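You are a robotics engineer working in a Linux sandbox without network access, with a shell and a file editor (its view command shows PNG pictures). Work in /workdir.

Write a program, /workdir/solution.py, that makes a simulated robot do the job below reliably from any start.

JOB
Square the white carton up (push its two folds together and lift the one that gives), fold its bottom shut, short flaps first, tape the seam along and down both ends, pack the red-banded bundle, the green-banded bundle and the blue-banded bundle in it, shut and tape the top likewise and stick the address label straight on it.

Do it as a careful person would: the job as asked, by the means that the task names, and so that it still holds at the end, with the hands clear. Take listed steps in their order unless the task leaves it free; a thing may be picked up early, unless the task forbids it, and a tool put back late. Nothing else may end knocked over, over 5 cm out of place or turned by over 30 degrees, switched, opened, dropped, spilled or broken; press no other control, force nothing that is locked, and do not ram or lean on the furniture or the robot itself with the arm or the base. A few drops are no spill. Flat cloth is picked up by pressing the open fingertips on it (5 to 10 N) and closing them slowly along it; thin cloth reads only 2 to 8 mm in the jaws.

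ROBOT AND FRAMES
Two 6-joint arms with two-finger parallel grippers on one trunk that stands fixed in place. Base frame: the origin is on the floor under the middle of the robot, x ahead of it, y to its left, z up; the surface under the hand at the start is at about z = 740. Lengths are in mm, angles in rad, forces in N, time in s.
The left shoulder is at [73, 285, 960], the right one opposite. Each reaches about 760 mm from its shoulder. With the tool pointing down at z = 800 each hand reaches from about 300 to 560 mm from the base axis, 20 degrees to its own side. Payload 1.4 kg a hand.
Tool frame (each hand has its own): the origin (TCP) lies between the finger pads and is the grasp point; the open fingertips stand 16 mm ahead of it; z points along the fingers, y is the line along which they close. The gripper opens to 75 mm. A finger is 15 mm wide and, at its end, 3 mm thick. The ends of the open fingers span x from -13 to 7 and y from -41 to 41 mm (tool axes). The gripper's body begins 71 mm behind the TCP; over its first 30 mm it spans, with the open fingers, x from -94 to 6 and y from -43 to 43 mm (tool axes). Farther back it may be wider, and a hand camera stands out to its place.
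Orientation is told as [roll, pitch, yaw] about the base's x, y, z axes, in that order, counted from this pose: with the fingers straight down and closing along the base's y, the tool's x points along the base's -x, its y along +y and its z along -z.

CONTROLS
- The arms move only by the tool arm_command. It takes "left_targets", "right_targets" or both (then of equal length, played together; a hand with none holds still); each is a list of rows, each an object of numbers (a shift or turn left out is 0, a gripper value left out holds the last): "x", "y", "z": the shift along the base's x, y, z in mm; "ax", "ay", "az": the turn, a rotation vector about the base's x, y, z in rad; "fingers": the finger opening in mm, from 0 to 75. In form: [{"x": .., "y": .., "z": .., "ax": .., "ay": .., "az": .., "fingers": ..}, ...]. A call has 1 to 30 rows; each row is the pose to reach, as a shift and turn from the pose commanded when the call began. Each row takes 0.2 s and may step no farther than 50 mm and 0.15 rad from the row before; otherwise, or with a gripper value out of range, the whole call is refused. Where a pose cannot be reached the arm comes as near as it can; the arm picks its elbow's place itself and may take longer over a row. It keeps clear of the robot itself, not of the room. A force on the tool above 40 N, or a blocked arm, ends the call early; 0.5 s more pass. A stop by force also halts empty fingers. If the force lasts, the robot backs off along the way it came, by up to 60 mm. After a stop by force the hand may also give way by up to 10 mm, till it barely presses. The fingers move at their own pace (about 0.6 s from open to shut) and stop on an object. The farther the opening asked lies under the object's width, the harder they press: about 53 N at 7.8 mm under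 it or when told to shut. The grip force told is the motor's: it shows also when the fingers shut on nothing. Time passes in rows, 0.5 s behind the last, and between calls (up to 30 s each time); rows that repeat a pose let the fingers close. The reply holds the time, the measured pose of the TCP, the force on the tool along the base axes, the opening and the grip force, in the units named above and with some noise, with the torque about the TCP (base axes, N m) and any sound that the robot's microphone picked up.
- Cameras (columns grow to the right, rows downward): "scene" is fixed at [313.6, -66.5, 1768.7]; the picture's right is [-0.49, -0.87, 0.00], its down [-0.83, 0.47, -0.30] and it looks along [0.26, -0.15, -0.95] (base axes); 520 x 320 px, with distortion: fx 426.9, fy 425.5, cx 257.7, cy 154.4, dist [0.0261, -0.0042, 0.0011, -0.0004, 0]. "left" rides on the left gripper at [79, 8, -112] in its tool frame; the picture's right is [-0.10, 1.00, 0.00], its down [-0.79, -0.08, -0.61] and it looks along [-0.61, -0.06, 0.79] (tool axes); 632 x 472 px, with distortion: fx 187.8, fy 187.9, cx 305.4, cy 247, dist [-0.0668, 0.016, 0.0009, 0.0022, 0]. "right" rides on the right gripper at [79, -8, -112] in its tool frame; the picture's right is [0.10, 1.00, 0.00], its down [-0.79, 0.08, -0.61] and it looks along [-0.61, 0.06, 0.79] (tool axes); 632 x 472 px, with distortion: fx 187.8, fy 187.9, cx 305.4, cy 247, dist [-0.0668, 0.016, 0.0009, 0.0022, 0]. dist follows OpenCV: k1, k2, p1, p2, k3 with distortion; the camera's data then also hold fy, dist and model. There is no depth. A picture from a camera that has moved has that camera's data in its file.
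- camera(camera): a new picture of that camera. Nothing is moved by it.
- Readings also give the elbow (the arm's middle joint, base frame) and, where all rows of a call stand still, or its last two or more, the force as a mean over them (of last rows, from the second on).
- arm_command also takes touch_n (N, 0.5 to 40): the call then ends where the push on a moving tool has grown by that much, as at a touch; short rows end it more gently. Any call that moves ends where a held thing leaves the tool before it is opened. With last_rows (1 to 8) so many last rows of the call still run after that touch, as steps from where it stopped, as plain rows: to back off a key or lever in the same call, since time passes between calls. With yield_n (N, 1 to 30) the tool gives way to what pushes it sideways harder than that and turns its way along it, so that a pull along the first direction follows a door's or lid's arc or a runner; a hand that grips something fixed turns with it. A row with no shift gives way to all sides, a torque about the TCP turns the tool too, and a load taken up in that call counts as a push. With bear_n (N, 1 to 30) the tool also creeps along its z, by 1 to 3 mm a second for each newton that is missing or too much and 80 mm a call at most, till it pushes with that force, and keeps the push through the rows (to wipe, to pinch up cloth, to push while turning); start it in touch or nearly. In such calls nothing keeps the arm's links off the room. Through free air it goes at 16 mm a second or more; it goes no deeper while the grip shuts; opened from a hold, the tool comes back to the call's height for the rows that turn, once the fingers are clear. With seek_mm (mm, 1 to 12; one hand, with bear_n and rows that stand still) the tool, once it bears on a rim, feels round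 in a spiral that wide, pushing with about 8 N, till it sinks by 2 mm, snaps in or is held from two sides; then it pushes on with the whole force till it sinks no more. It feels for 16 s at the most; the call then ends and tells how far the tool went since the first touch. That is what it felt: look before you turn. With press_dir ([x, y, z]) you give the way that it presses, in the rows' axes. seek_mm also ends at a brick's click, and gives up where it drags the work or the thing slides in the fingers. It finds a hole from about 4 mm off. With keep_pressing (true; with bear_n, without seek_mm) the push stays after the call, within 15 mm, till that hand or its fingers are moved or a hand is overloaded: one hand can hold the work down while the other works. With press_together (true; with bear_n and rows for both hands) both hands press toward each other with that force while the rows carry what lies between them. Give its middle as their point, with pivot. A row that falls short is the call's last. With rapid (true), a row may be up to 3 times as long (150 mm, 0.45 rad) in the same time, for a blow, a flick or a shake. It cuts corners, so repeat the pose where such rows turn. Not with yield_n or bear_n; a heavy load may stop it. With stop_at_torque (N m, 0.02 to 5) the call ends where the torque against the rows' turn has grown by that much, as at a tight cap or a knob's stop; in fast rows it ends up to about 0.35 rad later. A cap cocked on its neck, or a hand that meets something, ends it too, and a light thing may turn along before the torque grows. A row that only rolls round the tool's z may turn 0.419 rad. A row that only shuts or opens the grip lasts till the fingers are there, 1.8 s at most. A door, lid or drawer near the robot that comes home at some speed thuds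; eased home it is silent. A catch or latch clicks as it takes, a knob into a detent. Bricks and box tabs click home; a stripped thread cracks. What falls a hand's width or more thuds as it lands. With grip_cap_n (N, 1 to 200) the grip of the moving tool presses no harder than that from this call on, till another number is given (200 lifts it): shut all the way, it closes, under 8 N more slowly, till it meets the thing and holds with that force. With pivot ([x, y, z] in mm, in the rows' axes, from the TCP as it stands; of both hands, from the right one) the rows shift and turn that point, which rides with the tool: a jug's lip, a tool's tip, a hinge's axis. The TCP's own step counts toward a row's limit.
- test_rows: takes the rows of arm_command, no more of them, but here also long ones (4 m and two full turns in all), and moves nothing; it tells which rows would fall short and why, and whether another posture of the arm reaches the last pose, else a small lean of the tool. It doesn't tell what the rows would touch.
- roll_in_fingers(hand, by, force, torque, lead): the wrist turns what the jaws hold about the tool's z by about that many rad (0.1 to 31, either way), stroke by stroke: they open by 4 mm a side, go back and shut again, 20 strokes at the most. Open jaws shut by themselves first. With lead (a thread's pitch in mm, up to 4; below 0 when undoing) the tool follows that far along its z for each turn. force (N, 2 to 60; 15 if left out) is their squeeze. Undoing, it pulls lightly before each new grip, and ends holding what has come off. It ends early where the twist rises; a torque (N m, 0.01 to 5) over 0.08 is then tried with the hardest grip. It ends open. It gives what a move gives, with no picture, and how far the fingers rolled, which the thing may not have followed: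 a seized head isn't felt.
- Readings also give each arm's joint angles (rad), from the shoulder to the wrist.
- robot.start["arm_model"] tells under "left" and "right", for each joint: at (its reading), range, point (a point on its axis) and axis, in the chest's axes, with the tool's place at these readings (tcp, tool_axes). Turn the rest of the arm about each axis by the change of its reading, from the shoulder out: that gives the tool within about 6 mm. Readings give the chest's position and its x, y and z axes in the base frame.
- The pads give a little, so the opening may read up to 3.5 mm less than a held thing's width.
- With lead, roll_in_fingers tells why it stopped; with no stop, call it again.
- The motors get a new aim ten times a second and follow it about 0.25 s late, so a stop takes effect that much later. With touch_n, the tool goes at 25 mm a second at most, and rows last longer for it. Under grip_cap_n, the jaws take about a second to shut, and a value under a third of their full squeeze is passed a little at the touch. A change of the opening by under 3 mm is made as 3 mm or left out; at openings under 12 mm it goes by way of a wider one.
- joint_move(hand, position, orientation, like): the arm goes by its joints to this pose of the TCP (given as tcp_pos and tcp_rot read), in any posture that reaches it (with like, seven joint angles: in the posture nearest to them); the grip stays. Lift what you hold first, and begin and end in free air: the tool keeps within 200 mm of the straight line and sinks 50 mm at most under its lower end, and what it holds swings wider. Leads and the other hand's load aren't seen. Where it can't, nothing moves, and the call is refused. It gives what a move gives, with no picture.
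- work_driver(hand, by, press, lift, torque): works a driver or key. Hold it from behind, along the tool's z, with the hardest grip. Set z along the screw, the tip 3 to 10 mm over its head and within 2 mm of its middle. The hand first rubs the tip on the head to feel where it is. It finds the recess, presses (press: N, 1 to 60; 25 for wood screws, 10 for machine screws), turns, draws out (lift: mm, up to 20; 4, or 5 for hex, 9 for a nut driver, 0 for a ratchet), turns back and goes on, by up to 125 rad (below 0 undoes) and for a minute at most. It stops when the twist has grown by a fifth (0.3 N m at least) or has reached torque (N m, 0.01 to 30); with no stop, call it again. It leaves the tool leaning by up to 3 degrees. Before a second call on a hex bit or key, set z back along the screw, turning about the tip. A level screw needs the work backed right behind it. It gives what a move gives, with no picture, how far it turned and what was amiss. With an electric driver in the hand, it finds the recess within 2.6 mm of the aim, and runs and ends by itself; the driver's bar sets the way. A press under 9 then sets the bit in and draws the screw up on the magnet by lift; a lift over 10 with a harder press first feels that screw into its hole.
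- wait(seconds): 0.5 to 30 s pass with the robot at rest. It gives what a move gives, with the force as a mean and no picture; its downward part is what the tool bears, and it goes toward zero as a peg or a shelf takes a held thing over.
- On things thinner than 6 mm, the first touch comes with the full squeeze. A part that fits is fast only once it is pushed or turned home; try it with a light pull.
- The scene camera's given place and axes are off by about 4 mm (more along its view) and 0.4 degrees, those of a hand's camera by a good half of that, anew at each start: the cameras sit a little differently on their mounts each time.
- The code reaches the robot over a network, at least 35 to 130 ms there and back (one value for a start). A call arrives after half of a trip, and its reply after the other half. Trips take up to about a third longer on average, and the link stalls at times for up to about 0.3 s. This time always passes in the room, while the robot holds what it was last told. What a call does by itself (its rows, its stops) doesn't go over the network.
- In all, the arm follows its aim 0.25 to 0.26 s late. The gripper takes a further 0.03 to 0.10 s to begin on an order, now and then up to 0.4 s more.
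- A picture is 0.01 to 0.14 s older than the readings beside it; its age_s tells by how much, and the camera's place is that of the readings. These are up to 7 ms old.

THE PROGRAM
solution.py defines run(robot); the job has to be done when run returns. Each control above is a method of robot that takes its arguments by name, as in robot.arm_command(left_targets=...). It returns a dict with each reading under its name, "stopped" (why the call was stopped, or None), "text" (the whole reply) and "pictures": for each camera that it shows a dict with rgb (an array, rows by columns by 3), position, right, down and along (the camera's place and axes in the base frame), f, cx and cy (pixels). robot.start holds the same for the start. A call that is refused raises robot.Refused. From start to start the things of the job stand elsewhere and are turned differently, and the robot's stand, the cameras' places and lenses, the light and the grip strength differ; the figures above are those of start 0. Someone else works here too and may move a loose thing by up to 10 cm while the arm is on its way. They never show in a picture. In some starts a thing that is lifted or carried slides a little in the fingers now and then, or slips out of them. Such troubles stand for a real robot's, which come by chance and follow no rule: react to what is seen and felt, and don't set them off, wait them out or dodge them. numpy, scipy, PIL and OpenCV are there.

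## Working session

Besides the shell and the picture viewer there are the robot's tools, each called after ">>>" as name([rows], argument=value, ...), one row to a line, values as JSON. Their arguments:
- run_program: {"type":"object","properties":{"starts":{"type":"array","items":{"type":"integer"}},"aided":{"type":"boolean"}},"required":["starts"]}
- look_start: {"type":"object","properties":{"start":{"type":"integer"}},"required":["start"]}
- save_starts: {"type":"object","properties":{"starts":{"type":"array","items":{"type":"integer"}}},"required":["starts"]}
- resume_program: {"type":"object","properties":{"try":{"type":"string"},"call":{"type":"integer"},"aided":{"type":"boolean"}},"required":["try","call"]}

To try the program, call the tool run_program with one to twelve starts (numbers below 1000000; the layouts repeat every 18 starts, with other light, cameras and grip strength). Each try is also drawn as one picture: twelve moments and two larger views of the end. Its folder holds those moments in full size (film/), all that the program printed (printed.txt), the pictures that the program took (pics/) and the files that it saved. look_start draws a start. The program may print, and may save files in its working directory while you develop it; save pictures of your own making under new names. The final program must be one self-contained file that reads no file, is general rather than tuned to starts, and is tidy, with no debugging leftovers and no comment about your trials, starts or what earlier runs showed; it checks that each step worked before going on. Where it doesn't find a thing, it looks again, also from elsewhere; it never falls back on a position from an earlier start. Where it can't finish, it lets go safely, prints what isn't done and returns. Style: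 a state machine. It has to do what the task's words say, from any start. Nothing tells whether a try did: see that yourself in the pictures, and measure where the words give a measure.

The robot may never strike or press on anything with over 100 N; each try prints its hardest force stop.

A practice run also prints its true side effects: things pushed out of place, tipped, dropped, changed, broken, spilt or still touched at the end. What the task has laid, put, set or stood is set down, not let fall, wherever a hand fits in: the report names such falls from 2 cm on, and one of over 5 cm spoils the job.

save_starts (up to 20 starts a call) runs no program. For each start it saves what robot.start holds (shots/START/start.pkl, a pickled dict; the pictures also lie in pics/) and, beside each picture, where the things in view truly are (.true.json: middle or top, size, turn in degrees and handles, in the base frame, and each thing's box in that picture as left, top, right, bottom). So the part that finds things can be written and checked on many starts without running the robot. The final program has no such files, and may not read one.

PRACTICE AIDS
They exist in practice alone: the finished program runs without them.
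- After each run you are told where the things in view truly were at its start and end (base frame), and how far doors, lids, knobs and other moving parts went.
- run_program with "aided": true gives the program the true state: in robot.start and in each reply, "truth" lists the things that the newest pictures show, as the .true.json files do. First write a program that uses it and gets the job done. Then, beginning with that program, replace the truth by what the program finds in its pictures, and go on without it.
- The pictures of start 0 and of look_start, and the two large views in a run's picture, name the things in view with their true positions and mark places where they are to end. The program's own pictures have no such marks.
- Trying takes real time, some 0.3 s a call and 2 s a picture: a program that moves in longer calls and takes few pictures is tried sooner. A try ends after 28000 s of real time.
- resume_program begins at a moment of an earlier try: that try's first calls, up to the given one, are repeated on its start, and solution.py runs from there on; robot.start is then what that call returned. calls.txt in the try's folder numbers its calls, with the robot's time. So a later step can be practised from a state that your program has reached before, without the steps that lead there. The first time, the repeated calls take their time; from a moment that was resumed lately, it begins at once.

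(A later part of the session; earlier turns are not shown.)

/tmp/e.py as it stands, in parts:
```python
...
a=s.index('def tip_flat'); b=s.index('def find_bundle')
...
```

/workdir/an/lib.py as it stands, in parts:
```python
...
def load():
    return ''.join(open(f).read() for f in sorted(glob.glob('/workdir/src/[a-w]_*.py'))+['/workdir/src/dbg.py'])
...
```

```bash
cd /workdir; grep -n "def locate_carton" -A75 src/*.py | cut -d- -f3- | head -130; grep -n "def off_its_lid" -A30 src/*.py | cut -d- -f3-; for s in 228 233; do echo == $s; tail -n 22 runs/127_start$s/printed.txt; ls runs/127_start$s/pics | tail -n 24 | tr '\n' ' '; done
```

```text
src/d_carton.py:147:def locate_carton(shot, carton, reach, loose, rise=0.01, blocks=()):
    """Seeks the carton near where it was; loose gives the range of angles of those top flaps that have moved.

    Gives the carton and how much of it was found, 0 if too little.
    """
    found, loose = [], {side: ends for side, ends in loose.items() if carton.angles[side, TOP] < 85 * DEG}
    for skew in carton.skew + span(0 if max(carton.angles.values()) > 0.5 or reach < 35 else 12, 4) * DEG:
        firm = Carton(Pose(), skew, carton.angles).outline([(side, TOP) for side in loose])
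        points, eye = carton.pose.at(firm.points), shot.camera().p
        firm = firm[~np.any([part.hides(eye, points) for part in (*carton.blocks().values(), *blocks)], 0)]
        if len(firm.points) < 10:
            return carton, 0.0
        pose = search([shot], firm, carton.pose, reach, reach / 4, min(reach / 3, 10), 12 / reach ** 2)
        guess = Carton(pose, skew, carton.angles)
        found.append(fit_carton([shot], guess, loose, rise, blocks))
        for side, ends in loose.items():
            guess = guess.folded({(side, TOP): flap_angle(shot, guess, side, np.arange(*ends, 1.5) * DEG)})
            if abs(guess.angles[side, TOP] - carton.angles[side, TOP]) > 3 * DEG:
                found.append(fit_carton([shot], guess, loose, rise, blocks))
    carton, part = max(found, key=lambda one: one[1])
    return carton, 0.0 if off_its_lid(shot, carton, blocks) else part

src/dbg.py:138:    def locate_carton(shot, carton, *a, **k): return carton, 1.0
    def locate_held(shot, outline, hold, doubt, arm=None, reach=0): return hold + 0
    def locate_label(shots, pose, reach): return pose
    def fit_carton(shot, carton, *a, **k): return carton, 1.0
def trace(self, *tag):
    K = true_box(now(self)); R = (K or Carton(Pose())).pose.R
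    print(f"   [{self.calls}]", *tag, '|', box_text(K), '|', *[a.name[0] + ','.join(f'{v:.0f}' for v in lag(a) @ R) for a in self.arms], *label_text(now(self), K))
def label_text(T, K):
    t = T.get('address label')
    if not t or not K or norm((np.array(t['centre']) - K.pose.p)[:2]) > 110: return []
    return ['| label', np.round(K.lid.local(t['centre'])), round((t['yaw'] - yaw_of(K.pose) / DEG) % 180 - 90), t.get('tilt')]
Job.trace = trace
def run(robot):
    job = resumed(robot)
    try: main(job)
    except Halt: pass
    finally: dump(job, 'end'); print('end', job.calls); print(' ' * 2500)
if DRY:
    _tp = Arm.true_pose
    Arm.true_pose = lambda self, bent=None, errors=None: self.aim.pose if bent is None and self.aim else _tp(self, bent, errors)
src/d_carton.py:140:def off_its_lid(shot, carton, blocks):
    """Whether half of a shut top, as it has been found, shows the table: the tape was taken for its edge."""
    halves = [middle(shot.colour_at(whiteness, carton.lid.at(grid(span(90, 15), [y], [BOARD])), blocks)) for y in (-52, 52)]
    shut = carton.pose.R[2, 2] > 0.5 and min(carton.angles[side, TOP] for side in LONG) > 85 * DEG
    return shut and np.min(halves) < 0.56 * np.max(halves)


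def locate_carton(shot, carton, reach, loose, rise=0.01, blocks=()):
    """Seeks the carton near where it was; loose gives the range of angles of those top flaps that have moved.

    Gives the carton and how much of it was found, 0 if too little.
    """
    found, loose = [], {side: ends for side, ends in loose.items() if carton.angles[side, TOP] < 85 * DEG}
    for skew in carton.skew + span(0 if max(carton.angles.values()) > 0.5 or reach < 35 else 12, 4) * DEG:
        firm = Carton(Pose(), skew, carton.angles).outline([(side, TOP) for side in loose])
        points, eye = carton.pose.at(firm.points), shot.camera().p
        firm = firm[~np.any([part.hides(eye, points) for part in (*carton.blocks().values(), *blocks)], 0)]
        if len(firm.points) < 10:
            return carton, 0.0
        pose = search([shot], firm, carton.pose, reach, reach / 4, min(reach / 3, 10), 12 / reach ** 2)
        guess = Carton(pose, skew, carton.angles)
        found.append(fit_carton([shot], guess, loose, rise, blocks))
        for side, ends in loose.items():
            guess = guess.folded({(side, TOP): flap_angle(shot, guess, side, np.arange(*ends, 1.5) * DEG)})
            if abs(guess.angles[side, TOP] - carton.angles[side, TOP]) > 3 * DEG:
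                found.append(fit_carton([shot], guess, loose, rise, blocks))
    carton, part = max(found, key=lambda one: one[1])
    return carton, 0.0 if off_its_lid(shot, carton, blocks) else part
== 228
shelve: a move was cut short: stopped in row 25 (right hand): the arm was blocked (hand on something outside); the commanded pose is now the measured one
reach_label: the carton is not to be seen
reach_label: the carton is not to be seen
reach_label: the carton is not to be seen
reach_label: the carton is not to be seen
reach_label: the carton is not to be seen
reach_label: the carton is not to be seen
Not done: sticking the label on
888_right.json 888_right.png 890_right.json 890_right.png 893_right.json 893_right.png 896_right.json 896_right.png 899_right.json 899_right.png 904_right.json 904_right.png 906_right.json 906_right.png 908_right.json 908_right.png 911_right.json 911_right.png 914_right.json 914_right.png 917_right.json 917_right.png 920_right.json 920_right.png == 233
reach_label: the carton is not to be seen
reach_label: the carton is not to be seen
reach_label: the carton is not to be seen
reach_label: the carton is not to be seen
reach_label: the carton is not to be seen
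reach_label: the carton is not to be seen
Not done: sticking the label on
848_right.json 848_right.png 851_right.json 851_right.png 854_right.json 854_right.png 857_right.json 857_right.png 861_right.json 861_right.png 866_right.json 866_right.png 868_right.json 868_right.png 871_right.json 871_right.png 874_right.json 874_right.png 877_right.json 877_right.png 880_right.json 880_right.png 882_right.json 882_right.png 
```

```bash
cd /workdir; for s in 228 233; do ls runs/127_start$s/pics/*.png | tail -n 46 | xargs -n1 basename | tr '\n' ' '; echo; done; cat an/sh.py; grep -n "def sight_carton" -A22 src/*.py | cut -d- -f3-; grep -n "def carry_between" -A50 src/*.py | cut -d- -f3-; grep -n "def plan_slide" -A32 src/*.py | cut -d- -f3-; grep -n "def slid\b" -A8 src/*.py | cut -d- -f3-;  grep -n "^def search" -A32 src/*.py | cut -d- -f3-
```

```text
779_right.png 782_right.png 784_right.png 787_right.png 803_right.png 805_right.png 807_right.png 810_right.png 813_right.png 816_right.png 819_right.png 824_right.png 826_right.png 829_right.png 831_right.png 833_right.png 836_right.png 838_right.png 843_right.png 845_right.png 848_right.png 851_right.png 854_right.png 856_right.png 859_right.png 864_right.png 866_right.png 868_right.png 871_right.png 873_right.png 876_right.png 879_right.png 884_right.png 886_right.png 888_right.png 890_right.png 893_right.png 896_right.png 899_right.png 904_right.png 906_right.png 908_right.png 911_right.png 914_right.png 917_right.png 920_right.png 
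734_right.png 737_right.png 739_right.png 742_right.png 759_right.png 761_right.png 763_right.png 766_right.png 769_right.png 773_right.png 776_right.png 781_right.png 783_right.png 785_right.png 788_right.png 790_right.png 793_right.png 796_right.png 802_right.png 804_right.png 806_right.png 809_right.png 812_right.png 814_right.png 817_right.png 822_right.png 824_right.png 826_right.png 830_right.png 833_right.png 836_right.png 839_right.png 844_right.png 846_right.png 848_right.png 851_right.png 854_right.png 857_right.png 861_right.png 866_right.png 868_right.png 871_right.png 874_right.png 877_right.png 880_right.png 882_right.png 
import sys,cv2,numpy as np,glob
d=sys.argv[1]; ims=[]
for n in sys.argv[3:]:
    f=glob.glob(f'/workdir/runs/{d}/pics/{int(n):03d}_*.png')[0]; im=cv2.imread(f)
    im=(255*(im/255.)**0.7).astype(np.uint8)
    if 'scene' not in f: im=im[::-1,::-1].copy()
    im=cv2.resize(im,(632,472)); cv2.putText(im,f.split('/')[-1][:-4],(20,40),0,0.8,(0,255,255),2); ims.append(im)
n=int(sys.argv[2])
while len(ims)%n: ims.append(ims[0]*0)
im=np.vstack([np.hstack(ims[i:i+n]) for i in range(0,len(ims),n)])
s=min(1,1500/im.shape[1]); cv2.imwrite('/workdir/v/a.png',cv2.resize(im,None,fx=s,fy=s,interpolation=cv2.INTER_AREA))
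src/j_stand.py:10:def sight_carton(job, shot, reach, loose=(), rise=0.01, guesses=({},), shifts=()):
    """The carton as it shows in a picture, or None.

    Guesses hold angles of its flaps, the likeliest first. Shifts are tried if it does not show well where it was.
    """
    others = [thing for name, thing in job.things.items() if not name.startswith(('carton', 'wall'))]
    fits = [locate_carton(shot, job.carton.folded(angles), reach, dict(loose), rise, others) for angles in guesses]
    found, part = max(fits, key=lambda one: one[1] + 0.08 * (one is fits[0]))
    shifted = [locate_carton(shot, job.carton.at(job.carton.pose + by), reach, {}, rise, others)
               for by in shifts if part < 0.5]
    found, part = max([(found, part), *shifted], key=lambda one: one[1] + 0.22 * (one[0] is found))
    if part < 0.38:
        return None
    job.note_carton(found.at(found.pose + (job.carton.pose.p - found.pose.p) * Z))
    return found


def find_carton(job, loose=(), guesses=({},), along=None):
    """Looks for the carton from one place above it after another, till two pictures agree.

    Along is an axis of the carton; looking along it shows best how the boards beside it lean.
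    """
    seen, reach = {}, 45
src/m_flip.py:48:def carry_between(job, path, tools, fingers=(SPREAD, SPREAD)):
    """Squeezes the carton between both hands, takes it along a path, and lets go."""
    inward = {arm: arm.side * path.R[:, :, 0] for arm in tools}
    for arm in (job.right, job.left):
        job.travel(arm, tools[arm][0] + -22 * inward[arm][0], fingers[job.arms.index(arm)])
        job.settle(arm, 2)

    def hold(stages, force, gap=0, down=0):
        job.follow({arm: [Step(tools[arm][k] + -gap * inward[arm][k], force * inward[arm][k] - down * Z)
                          for k in stages] for arm in tools}, 70 if len(stages) > 1 else 40)
        job.trace(stages[-1], force)
        return norm(job.left.true_pose().at(TIP) - job.right.true_pose().at(TIP))

    hold([0], 0, 2)
    hold([0], 3)
    for arm in tools:
        tools[arm] += np.clip(lag(arm) @ inward[arm][0], -10, 10) * inward[arm]
    width, last = hold([0], SQUEEZE), len(path.p) - 1
    for stage in range(1, last, 2):
        job.note_carton(job.carton.at(path[stage]))
        if hold([stage, min(stage + 1, last - 1)], SQUEEZE) < width - 25:
            hold([min(stage + 1, last - 1)], 0, 22)
            raise Failed('the carton has slipped from between the hands')
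    hold([last], SQUEEZE, down=1)
    hold([last], 0)
    hold([last], 0, 24)
    job.note_carton(job.carton.at(path[last]))


def roll_carton(job, goal, angles):
    """Takes the carton between both hands, rolls it over about its length and sets it down near a goal."""
    plans = []
    for change in grid((0, -20, -40, -60, -85), (0, 25), [0]):
        if max((plan[0] for plan in plans), default=0) < 0.45:
            plans += [plan_roll(job, job.carton, slid(goal, change), angle) for angle in angles]
    score, path, tools = max(plans, key=lambda plan: plan[0])
    job.trace('roll', np.round([plan[0] for plan in plans], 2), goal.p, path.p[-1])
    if score < 0.05:
        raise Failed('the hands cannot turn the carton over here')
    carry_between(job, path, tools, (SPREAD, 0))


def plan_slide(job, goal):
    """The score of sliding the shut carton between both hands to a goal, its path, and the poses of both tools."""
    own, tools = job.carton.at(Pose()), {}
    path = stack([job.carton.pose.toward(goal, part) for part in np.linspace(0, 1, 4)])
    scores = [job.table_room(path[1:].at(grid(span(113, 38), span(78, 39), (-45, 0, 50))), ('carton',), 45).min() / 20]
    leans, spins, tilts = grid(np.arange(10, 81, 14), (0, 180), span(30, 15)).T * DEG
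    for arm, side in zip(job.arms, SHORT) if scores[0] > 0 else ():
        wall, out = own.wall(side), SIDES[side]
        turns = about(Z, tilts) @ about(X, leans) @ axes(-Y, y=X) @ about(Z, spins)
src/m_flip.py:90:def plan_slide(job, goal):
    """The score of sliding the shut carton between both hands to a goal, its path, and the poses of both tools."""
    own, tools = job.carton.at(Pose()), {}
    path = stack([job.carton.pose.toward(goal, part) for part in np.linspace(0, 1, 4)])
    scores = [job.table_room(path[1:].at(grid(span(113, 38), span(78, 39), (-45, 0, 50))), ('carton',), 45).min() / 20]
    leans, spins, tilts = grid(np.arange(10, 81, 14), (0, 180), span(30, 15)).T * DEG
    for arm, side in zip(job.arms, SHORT) if scores[0] > 0 else ():
        wall, out = own.wall(side), SIDES[side]
        turns = about(Z, tilts) @ about(X, leans) @ axes(-Y, y=X) @ about(Z, spins)
        grips = placed(wall.at([0, 8, 12]), wall.R @ turns, TIP)
        gaps = hand_room(own, grips, SPREAD)
        grips += -gaps[:, None] * out
        poses = join(path[:, None] @ grips, path[[0, -1], None] @ (grips + 35 * out))
        score = np.minimum(job.rate(arm, poses, opening=SPREAD, ignore=('arm', 'carton')).min(0), gaps + 2)
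        best = (np.minimum(score, 0.8) - np.abs(tilts) / 3 - np.abs(leans - 0.7) / 10).argmax()
        tools[arm] = path @ grips[best]
        scores.append(score[best])
    return min(scores), path, tools


def turn_over(job):
    """Stands the carton on its taped bottom."""
    job.rest(job.left)
    goal = work_place(job, ON_BOTTOM) @ Pose(R=about(X, 0 if job.carton.taped else math.pi))
    up = job.carton.pose.R[2] * goal.R[2, 2]
    roll_carton(job, goal, (math.pi, -math.pi) if up[2] < -0.5 else [-math.pi / 2 * np.sign(up[1])])
    return review_carton


def review_carton(job):
    """Sees which side the carton has come to rest on; the less it has rolled since it was last known, the likelier."""
    def rated(pose, doubt):
        guess = job.carton.at(pose + (TABLE - carton_corners(job.carton.at(pose))[:, 2].min()) * Z)
src/a_core.py:131:def slid(pose, change):
    """A pose shifted along the base's x and y and turned about the upright (degrees); or an array of such."""
    change = np.asarray(change, float)
    return Pose(pose.p + change[..., :3] * [1, 1, 0], about(Z, change[..., 2] * DEG) @ pose.R)


def flat_pose(x, y, yaw, z=TABLE):
    return Pose([x, y, z], about(Z, yaw))

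src/c_see.py:193:def search(shots, outline, pose, reach, swing, step, pull=0.0):
    """The pose with the most support for an outline, within a reach (x, y) and a swing (degrees) of a first one.

    Pull is the support that the square of the distance from the first one costs.
    """
    per_mm = 1.3 / DEG / norm(outline.points[:, :2]).max()
    changes = grid(*(span(r, step) for r in np.broadcast_to(reach, 2)), span(swing, step * per_mm))
    thinned = outline[np.unique(np.linspace(0, len(outline.points) - 1, max(40, 2000000 // len(changes))).astype(int))]
    scores = support(shots, thinned, slid(pose, changes), 0.8 * step) - pull * norm(changes[:, :2]) ** 2
    while step > 2.5:
        step /= 2
        near = grid(*[(-step, 0, step)] * 3) * [1, 1, per_mm * (swing > 0)]
        changes = np.unique(np.round((changes[np.argsort(-scores)[:16], None] + near).reshape(-1, 3), 3), axis=0)
        scores = support(shots, outline, slid(pose, changes), max(step, 2.5)) - pull * norm(changes[:, :2]) ** 2
    return slid(pose, changes[scores.argmax()])


def fit(shots, model, spread, blocks=(), radii=(5, 3, 2)):
    """Fits the unknowns of a model, which gives an outline for them, to the edges in pictures.

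    Gives the unknowns, their doubt, and the part of the outline in view that lies on an edge.
    """
    x, cameras = np.zeros(len(spread)), [shot.camera() for shot in shots]
    for radius in radii:
        outline = model(x)
        marks = [shot.edges(outline, camera, radius, blocks) for shot, camera in zip(shots, cameras)]

        def misfit(unknowns):
            points = model(unknowns).points
            return np.concatenate([((shot.pixels(camera.local(points[index])) - found) * normal).sum(-1)
                                   for shot, camera, (index, found, normal, _) in zip(shots, cameras, marks)])

        x, doubt = solve(misfit, x, spread, max(0.6, radius / 5), 4)
```

```bash
cd /workdir; for s in 228 233; do l=$(ls runs/127_start$s/pics/*.png | tail -n 42 | head -n 12 | xargs -n1 basename | cut -d_ -f1 | tr '\n' ' '); echo $l; python3 an/sh.py 127_start$s 4 $l; cp v/a.png v/b$s.png; done
```

```text
803 805 807 810 813 816 819 824 826 829 831 833
759 761 763 766 769 773 776 781 783 785 788 790
```

View /workdir/v/b228.png

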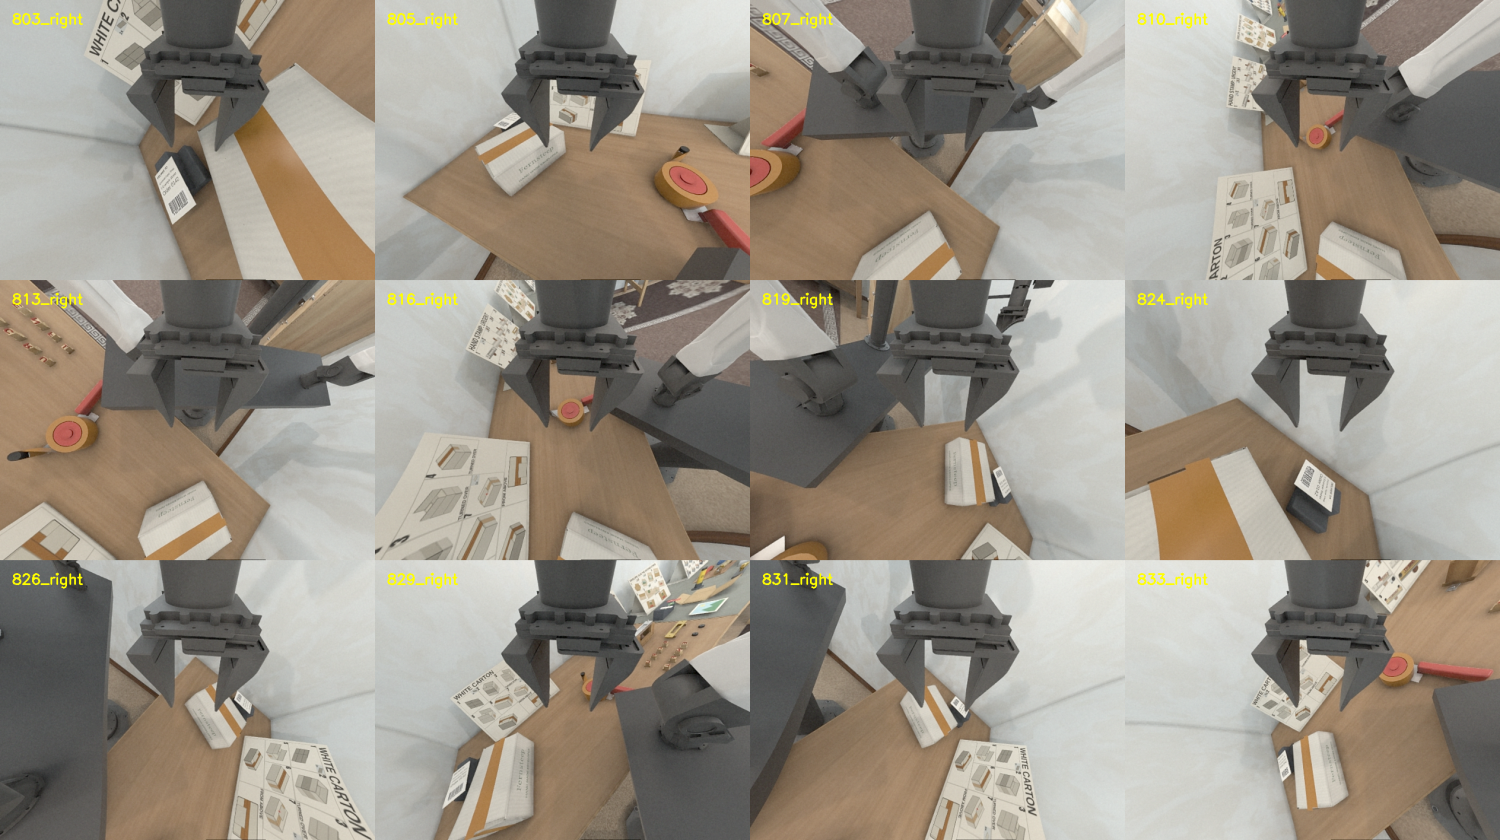

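View /workdir/v/b233.png

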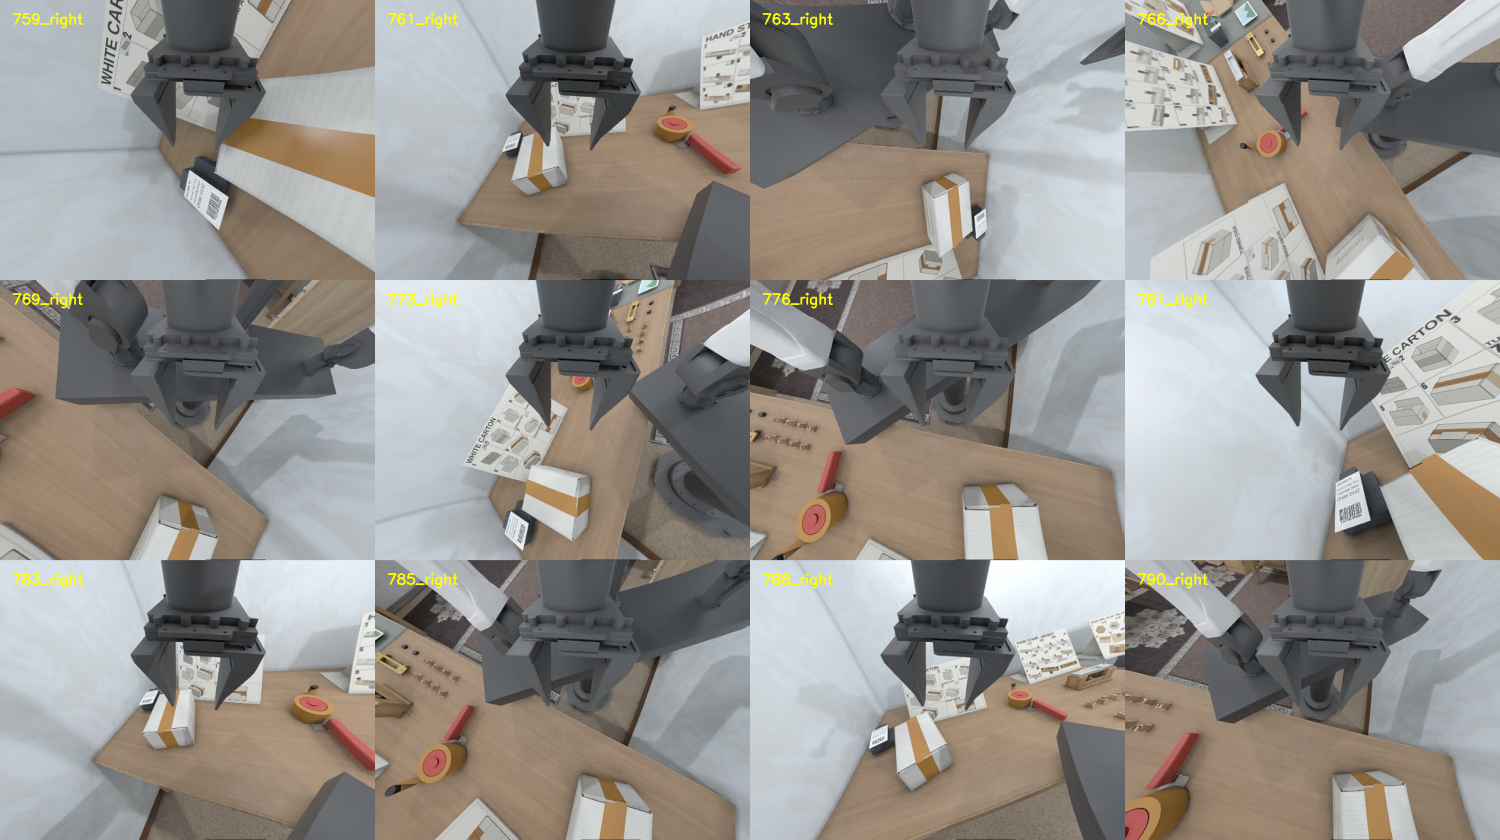

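```bash
cd /workdir; python3 an/sh.py 127_start228 4 779 782 784 787; cp v/a.png v/c1.png; python3 an/sh.py 127_start233 4 734 737 739 742; python3 -c "
import cv2,numpy as np
cv2.imwrite('v/a.png',np.vstack([cv2.imread('v/c1.png'),cv2.imread('v/a.png')]))"; awk '$1+0>=786 && $1+0<=804' runs/127_start228/calls.txt | cut -c1-220; echo; awk '$1+0>=741 && $1+0<=760' runs/127_start233/calls.txt | cut -c1-220; ls runs/127_start233 runs/127_start233/film; python3 - <<E
import json
for s,ns in ((228,(782,784,787,803,805,807)),(233,(737,739,742,759,761,763))):
    for n in ns:
        d=json.load(open(f'runs/127_start{s}/pics/{n}_right.json')); print(s,n,d.get('position'),d.get('along'))
E
grep -n "def review_carton" -A32 src/m_flip.py; grep -n "def overview" -A14 src/*.py | cut -d- -f3-; grep -n "reach_label" src/*.py
```

```text
786 1540.1 s arm_command
787 1541.8 s arm_command
788 1541.9 s camera
789 1549.7 s arm_command
790 1551.1 s arm_command
791 1551.2 s camera
792 1558.5 s arm_command
793 1559.3 s arm_command
794 1559.4 s camera
795 1566.6 s arm_command
796 1566.7 s camera
797 1573.7 s arm_command
798 1573.9 s camera
799 1575.3 s arm_command
800 1576.2 s arm_command
801 1578.8 s arm_command
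802 1582.1 s arm_command
803 1582.2 s camera
804 1585.3 s arm_command

741 1460.6 s arm_command
742 1466.1 s arm_command
743 1469.7 s arm_command
744 1469.8 s camera
745 1473.0 s arm_command
746 1473.1 s camera
747 1479.6 s arm_command
748 1479.8 s camera
749 1487.6 s arm_command
750 1491.1 s arm_command
751 1491.2 s camera
752 1498.4 s arm_command
753 1499.7 s arm_command
754 1499.8 s camera
755 1505.7 s arm_command
756 1505.8 s camera
757 1513.0 s arm_command
758 1514.1 s arm_command
759 1514.2 s camera
760 1515.6 s arm_command
runs/127_start233:
calls.txt
film
film.png
pics
printed.txt
solution.py

runs/127_start233/film:
00_0s.png
01_51s.png
02_112s.png
03_176s.png
04_256s.png
05_406s.png
06_560s.png
07_867s.png
08_1014s.png
09_1190s.png
10_1466s.png
11_1697s.png
228 782 [601.6, -362.7, 1051.1] [0.2498, 0.9417, -0.2254]
228 784 [354.1, -116.2, 1094.2] [-0.1125, 0.1419, -0.9835]
228 787 [343.3, -273.9, 1142.7] [0.2847, -0.2934, -0.9126]
228 803 [543.8, -224.1, 995.6] [0.5888, -0.2881, -0.7552]
228 805 [241.9, -242.4, 1068.6] [0.7012, -0.3256, -0.6344]
228 807 [250.3, -216.6, 1192.7] [-0.2027, 0.368, -0.9075]
233 737 [532.0, -242.7, 1035.5] [0.5602, 0.629, -0.539]
233 739 [447.1, -207.7, 1104.2] [-0.0614, 0.4198, -0.9056]
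233 742 [393.9, -175.2, 1149.9] [0.1184, -0.4443, -0.888]
233 759 [581.1, -243.7, 1003.6] [0.6685, -0.2747, -0.6911]
233 761 [232.5, -206.1, 1109.6] [0.6857, -0.3927, -0.6128]
233 763 [194.7, -256.4, 1163.3] [0.3144, 0.4362, -0.8431]
119:def review_carton(job):
120-    """Sees which side the carton has come to rest on; the less it has rolled since it was last known, the likelier."""
121-    def rated(pose, doubt):
122-        guess = job.carton.at(pose + (TABLE - carton_corners(job.carton.at(pose))[:, 2].min()) * Z)
123-        fits = (locate_carton(shot, guess, reach, {}) for shot in shots for reach in (34, 130))
124-        found = max(fits, key=lambda one: one[1])[0]
125-        return sum(locate_carton(shot, found, 24, {})[1] for shot in shots) - doubt, found
126-
127-    job.rest(job.left)
128-    shots = [job.look_from(job.right, carton_corners(job.carton), (260, 380), 0.75, afresh) for afresh in (False, True)]
129-    roll, options = math.atan2(*job.carton.pose.R[2, 1:]), []
130-    for yaw, quarters in grid([0] if job.seams else (0, -60, 60), range(4 if job.seams else 2)):
131-        rolled = wrap(quarters * math.pi / 2 - wrap(4 * roll) / 4)
132-        pose = Pose(job.carton.pose.p, about(Z, yaw_of(job.carton.pose) + yaw * DEG) @ about(X, roll + rolled))
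133-        options.append(rated(pose, min(0.2 * rolled ** 2, 0.5) + abs(yaw) / 250))
134-    score, carton = max(options, key=lambda option: option[0])
135-    for axis, tilt in product((X, Y), (-13, -7, 7, 13)) if score < 1 and not job.seams else ():  # it may stand on a thing
136-        options.append(rated(carton.pose @ Pose(R=about(axis, tilt * DEG)), 0.25))
137-    carton = max(options, key=lambda option: option[0])[1]
138-    job.trace('review', np.round([option[0] for option in options], 2))
139-    upright = abs(carton.pose.R[2, 2]) > 0.5
140-    job.note_carton(carton.righted() if upright else carton)
141-    if job.seams and not (upright and job.carton.taped):
142-        return turn_over
143-    return line_up if upright else stand_up
src/g_survey.py:5:def overview(job):
    """Pictures of the whole table from high above."""
    arm, shots = job.right, []
    for heading, roll in ((0.55, 1.2), (1.0, 0), (0.15, -1.6), (-0.4, -1.2), (-1.0, -1.7), (-1.0, 1.2)):
        job.travel(arm, arm.tool([heading, -0.1, 1.45, 1.5, math.pi / 2, roll]))
        shots.append(job.shot(arm))
    return shots


def find_flat(shots):
    """The flat carton's pose and the sightings of it, in pictures that are not yet calibrated."""
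    guesses = [search([shot], FLAT, flat_pose(350, -250, 0), (240, 300), 90, 20) for shot in shots]
    guesses += [slid(guess, (0, 0, 180)) for guess in guesses]
    seen = [list(filter(None, (sighting(shot, FLAT.at(guess)) for shot in shots))) for guess in guesses]
    return max(zip(guesses, seen), key=lambda pair: sum(len(one[1]) for one in pair[1]))
src/l_gun.py:202:        return reach_label
src/l_gun.py:208:        return reach_label
src/o_label.py:99:def reach_label(job):
src/o_label.py:108:    return reach_label
src/o_label.py:198:    return reach_label
src/w_run.py:9:                 take_label: reach_label, stick_label: review_label}     # other states are tried again
src/w_run.py:91:                state = reach_label
```

View /workdir/v/a.png

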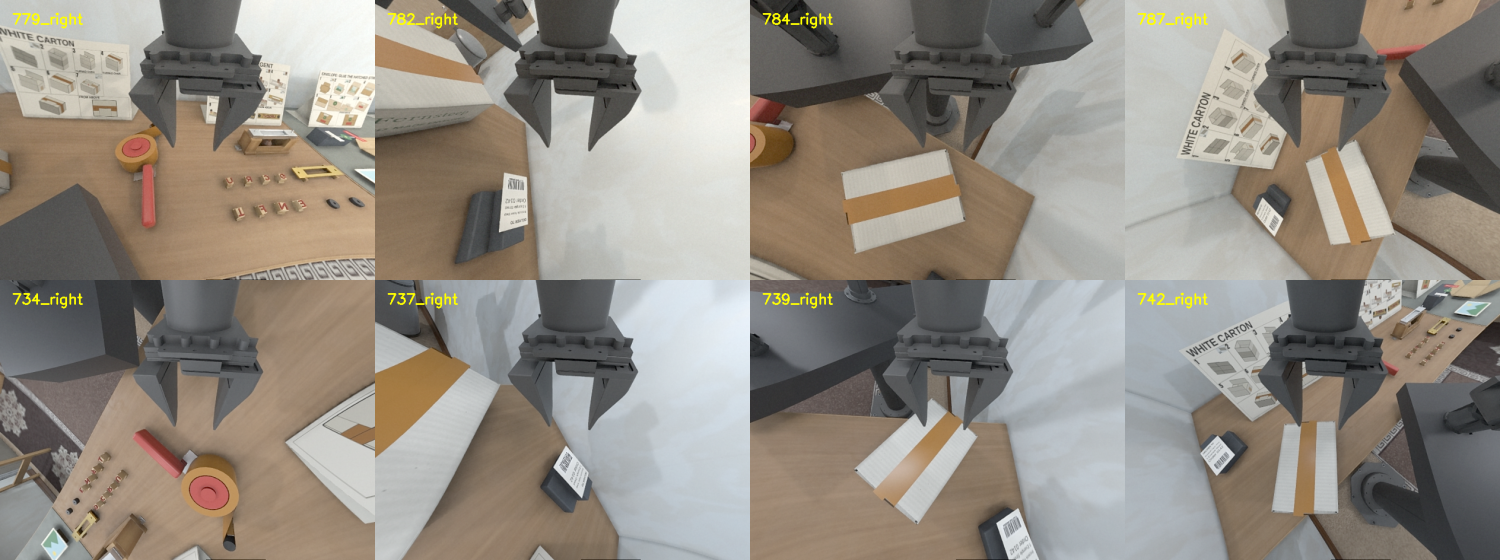

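```bash
cd /workdir; awk '$1+0>=762 && $1+0<=786' runs/127_start228/calls.txt | tr '\n' ';'; echo; awk '$1+0>=720 && $1+0<=742' runs/127_start233/calls.txt | tr '\n' ';'; echo; ls runs/127_start228/film; for d in runs/12[3-7]_start2*; do echo -n "$d: "; ls $d/pics/*.png | xargs -n1 basename | cut -d_ -f1 | sort -n | tail -n 22 | awk 'NR>1{printf "%d ", $1-p}{p=$1}'; echo; done; ex(){ sed -n '/^def carry_between/,/^def roll_carton/p;/^def plan_slide/,/^def turn_over/p;/^def choose_slide/,/^def take_label/p' $1; }; diff <(ex runs/123_start210/solution.py) <(ex solution.py); grep -n "^SQUEEZE\|^SPREAD\|^SHORT\|^HALF" src/*.py; grep -n "def rest" -A16 src/*.py | cut -d- -f3-; grep -n "def travel" -A45 src/*.py | cut -d- -f3-;  sed -n 1,12p src/w_run.py; sed -n 70,110p src/w_run.py
```

```text
762 1477.6 s arm_command;763 1482.0 s arm_command;764 1485.5 s arm_command;765 1485.6 s camera;766 1488.6 s arm_command;767 1488.7 s camera;768 1494.6 s arm_command;769 1494.7 s camera;770 1500.6 s arm_command;771 1500.7 s camera;772 1506.5 s arm_command;773 1506.6 s camera;774 1513.8 s arm_command;775 1514.8 s arm_command;776 1514.9 s camera;777 1520.9 s arm_command;778 1521.1 s camera;779 1522.4 s arm_command;780 1523.2 s arm_command;781 1525.5 s arm_command;782 1529.0 s arm_command;783 1529.0 s camera;784 1532.6 s arm_command;785 1532.7 s camera;786 1540.1 s arm_command;
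720 1403.7 s arm_command;721 1404.5 s arm_command;722 1410.4 s arm_command;723 1413.9 s arm_command;724 1414.1 s camera;725 1417.2 s arm_command;726 1417.3 s camera;727 1424.0 s arm_command;728 1424.2 s camera;729 1431.5 s arm_command;730 1432.3 s arm_command;731 1432.5 s camera;732 1439.5 s arm_command;733 1439.7 s camera;734 1447.0 s arm_command;735 1448.8 s arm_command;736 1449.0 s camera;737 1456.6 s arm_command;738 1458.3 s arm_command;739 1458.4 s camera;740 1459.8 s arm_command;741 1460.6 s arm_command;742 1466.1 s arm_command;
00_0s.png
01_65s.png
02_106s.png
03_184s.png
04_260s.png
05_409s.png
06_573s.png
07_835s.png
08_980s.png
09_1212s.png
10_1419s.png
11_1743s.png
runs/123_start200: 6 15 2 2 3 6 42 43 8 2 2 3 3 3 2 2 3 11 5 10 13 
runs/123_start201: 16 3 7 3 2 2 6 3 37 8 2 2 3 2 3 2 2 3 11 9 12 
runs/123_start203: 7 2 2 3 2 2 6 2 7 3 13 2 14 2 2 2 3 12 4 10 13 
runs/123_start204: 6 17 2 2 3 7 3 36 7 3 2 3 3 3 2 2 3 9 5 10 13 
runs/123_start206: 2 3 6 3 36 8 2 3 3 2 3 2 2 16 2 2 3 14 3 10 12 
runs/123_start207: 10 3 12 11 14 3 11 12 12 4 10 11 13 3 11 11 14 8 12 14 2 
runs/123_start208: 37 7 3 2 3 2 2 7 2 8 4 2 2 12 2 2 3 12 3 10 13 
runs/123_start210: 2 6 2 7 3 2 4 16 2 2 20 2 2 14 2 2 2 9 5 7 12 
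runs/123_start213: 7 18 3 2 3 6 4 38 7 3 2 3 2 3 2 2 3 11 5 10 12 
runs/123_start214: 2 3 5 3 39 7 2 2 3 2 3 2 3 17 2 2 3 13 5 11 12 
runs/123_start215: 2 2 10 1 17 3 2 2 3 6 2 2 9 1 18 3 3 2 9 1 18 
runs/124_start207: 2 3 2 2 2 2 2 2 3 3 2 2 2 2 3 2 11 3 8 2 14 
runs/126_start216: 37 8 3 3 3 2 2 6 2 8 3 2 2 17 2 3 3 10 3 10 12 
runs/126_start217: 2 2 3 6 4 38 8 3 2 3 3 3 2 2 16 2 3 3 10 10 13 
runs/126_start218: 2 8 41 56 7 2 2 3 2 2 5 3 8 3 2 2 3 10 4 9 13 
runs/126_start219: 3 6 3 2 2 6 4 35 7 3 2 3 3 3 2 2 3 11 4 10 12 
runs/126_start220: 3 3 6 3 38 8 2 2 3 2 3 2 2 16 2 2 3 11 5 10 13 
runs/126_start221: 7 16 3 2 3 5 3 41 7 2 2 3 2 3 2 3 4 13 5 10 13 
runs/126_start222: 17 7 15 2 2 2 7 4 37 7 2 2 3 2 4 2 2 3 9 9 13 
runs/126_start223: 2 16 2 18 2 19 2 19 3 17 3 17 2 18 2 19 2 20 2 16 2 
runs/126_start224: 2 2 6 3 39 8 3 2 3 2 3 2 3 17 2 2 3 12 5 10 13 
runs/126_start225: 3 4 3 2 2 3 2 4 13 3 14 4 9 3 12 8 3 8 2 15 9 
runs/126_start226: 5 2 2 2 2 2 2 4 3 2 2 2 2 2 4 2 2 2 3 2 2 
runs/126_start227: 3 8 3 40 12 2 2 3 2 2 9 2 8 3 2 3 4 13 3 10 13 
runs/127_start228: 5 2 2 3 2 3 3 5 2 2 2 3 3 3 5 2 2 3 3 3 3 
runs/127_start229: 7 18 3 2 4 9 3 41 8 3 2 3 2 3 2 2 4 12 5 10 12 
runs/127_start230: 7 16 3 2 3 5 3 36 7 3 3 3 2 3 2 2 3 12 5 11 12 
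runs/127_start231: 7 16 3 2 3 10 3 49 10 3 2 3 2 3 2 3 3 13 5 10 12 
runs/127_start232: 2 2 8 3 40 8 4 2 3 2 3 2 2 17 3 2 3 9 5 10 13 
runs/127_start233: 5 2 2 4 3 3 3 5 2 2 3 3 3 4 5 2 3 3 3 3 2 
runs/127_start234: 4 18 2 2 3 14 5 5 3 2 2 3 2 2 4 11 3 4 9 13 2 
runs/127_start235: 4 2 3 9 3 40 7 3 2 3 2 3 2 3 18 2 2 3 14 10 12 
runs/127_start236: 2 2 6 42 57 8 2 2 3 2 2 7 2 8 3 2 3 3 13 10 12 
runs/127_start237: 3 2 4 6 3 37 8 3 2 3 2 3 2 2 17 2 2 3 9 9 13 
src/d_carton.py:5:HALF = np.array([110.0, 75.0, 50.5])    # inner half sizes; x along the seam, z toward the top flaps
src/d_carton.py:8:SHORT, LONG = ('left', 'right'), ('front', 'back')
src/k_shut.py:9:SHORT_STROKE = [(12, 17, 35, 7.5), (25, 15, 35, 8), (40, 12, 35, 7.5), (55, 8, 35, 7), (70, 2, 30, 6.5),
src/m_flip.py:5:SPREAD, SQUEEZE = 54.0, 8.0
src/dbg.py:52:def restore(b):
    thaw(b, pickle.loads(zlib.decompress(base64.b64decode(STATE))))
    if DRY: b.robot.P = {a.name: (a.sent.p, a.sent.R) for a in b.arms}
_shot = Job.shot
def shot_(self, arm):
    s = _shot(self, arm); s.call = self.calls; s.truth = {t['name']: t for t in self.reply.get('truth') or []}
    pic = {k: v for k, v in self.reply['pictures'][arm.name].items() if k != 'rgb'}
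    keep('shots.pkl', (self.calls, arm.name, pic, frozen(self), s.truth)); return s
Job.shot = shot_
def true_flat(T=None):
    T = T or TRUTH; lw, bw = T['white carton left wall'], T['white carton back wall']
    x = unit((np.array(bw['pivot']) - lw['pivot']) * [1, 1, 0]); c = np.array(bw['pivot']) - 185.3 * x
    return flat_pose(c[0], c[1], math.atan2(x[1], x[0]))
def true_pose_of(name, T=None):
    t = (T or TRUTH)[name]; return flat_pose(*t['centre'][:2], t['yaw'] * DEG)
def off(A, B, turn_=360):
    return '(%.0f %.0f %.1f)' % (*(A.p - B.p)[:2], ((yaw_of(A) - yaw_of(B)) / DEG + turn_ / 2) % turn_ - turn_ / 2)

src/f_job.py:53:    def rest(self, arm):
        """Draws an arm back over its own base."""
        pose = arm.tool([0.25 if arm is self.left else -0.55, -0.25, 1.45, 1.35, math.pi / 2, 0])
        if max(np.multiply(arm.aim.pose.gap(pose), (1, 100))) > 25:
            self.travel(arm, pose)

    def make_way(self, arm, postures):
        """Draws an arm back, clear of some postures that the other is about to take."""
        q = grid(np.arange(-0.9, 0.31, 0.15), (-0.25, -0.5), (1.45, 1.75), [1.35], [math.pi / 2], [0])
        room = np.minimum(self.clearance(arm, q, other_q=postures), 45)
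        self.travel(arm, arm.tool(q[(room - 5 * norm(q - arm.q)).argmax()]))

    def shot(self, arm):
        picture = self.note(self.robot.camera(camera=arm.name))['pictures'][arm.name]
        arm.mount = mount_of(arm, picture)
        return Shot(self, arm, picture)

src/b_body.py:315:    def travel(self, arm, pose, fingers=None, margin=18.0, ignore=(), pace=1.0):
        """Goes to a pose through free air, around whatever is known to be in the way."""
        pose, barred = arm.attainable(pose), []
        goal = arm.reach(pose)[0]
        for _ in range(3):
            corners = self.way(arm, goal, margin + 12 * len(barred), ignore, barred)
            dense = np.vstack([np.linspace(a, b, int(np.abs(b - a).max() / 0.004) + 2)
                               for a, b in zip(corners, corners[1:])])
            if not self.run_along(arm, dense, fingers, pace):
                arm.aim = Step(pose)
                return
            barred.append(arm.q)
            reached = int(norm(dense - arm.q).argmin())
            self.run_along(arm, dense[max(reached - 45, 0):reached + 1][::-1], None, pace)
        raise Failed(f'the {arm.name} arm is stopped on its way')

    def run_along(self, arm, dense, fingers, pace):
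        """Plays a densely given path in joint space, easing in and out."""
        tools = arm.tool(np.vstack([dense[:1], dense]))
        angles = norm(turn_of(tools.R[1:] @ np.swapaxes(tools.R[:-1], -1, -2)))
        rows = np.cumsum(np.maximum(norm(np.diff(tools.p, axis=0)) / ROW_MM, angles / ROW_RAD)) / pace
        marks = np.linspace(0, rows[-1], math.ceil(rows[-1]) + 1)
        marks = np.r_[marks[min(1, len(marks) - 1)] / 2, marks[1:-1], max(rows[-1] - 0.2, 0), rows[-1]]
        arm.trim, arm.aim = np.zeros(6), Step(arm.true_pose(dense[-1]))
        path = [dense[min(np.searchsorted(rows, mark), len(dense) - 1)] for mark in np.sort(marks)]
        return self.play({arm: [(arm.order(q), fingers) for q in path]})


# ---------------------------------------------------------------- the state machine

PATIENCE, MOST_VISITS = 5, 25
AFTER_FAILURE = {square_up: place_flat, stand_up: review_carton, line_up: review_carton, fold_short: spread,
                 fold_long: review_flaps, swing: review_flaps, take_gun: review_flaps, tape: check_tape,
                 put_gun_down: check_tape, check_tape: review_flaps, turn_over: review_carton, pack: line_up,
                 take_label: reach_label, stick_label: review_label}     # other states are tried again


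def ease_off(job, arm):
        let_go(job, [job.right])
        return take_gun
    if not job.label_hold:
        let_go(job, job.arms)
    return AFTER_FAILURE.get(state, state)


def work(job, state):
    """Each state does one step, checks it, and gives the next."""
    failures = Counter()
    while state and job.visits[state] < MOST_VISITS:
        job.visits[state] += 1
        try:
            failures[state], state = 0, enter(job, state)
        except Exception as reason:
            print(f'{state.__name__}: {reason}')
            failures[state] += 1
            if failures[state] <= PATIENCE:
                state = recover(job, state)
            elif state is return_gun:
                let_go(job, job.arms)
                state = reach_label
            else:
                break
    let_go(job, job.arms)
    report(job)


def run(robot):
    work(Job(robot), survey)
```

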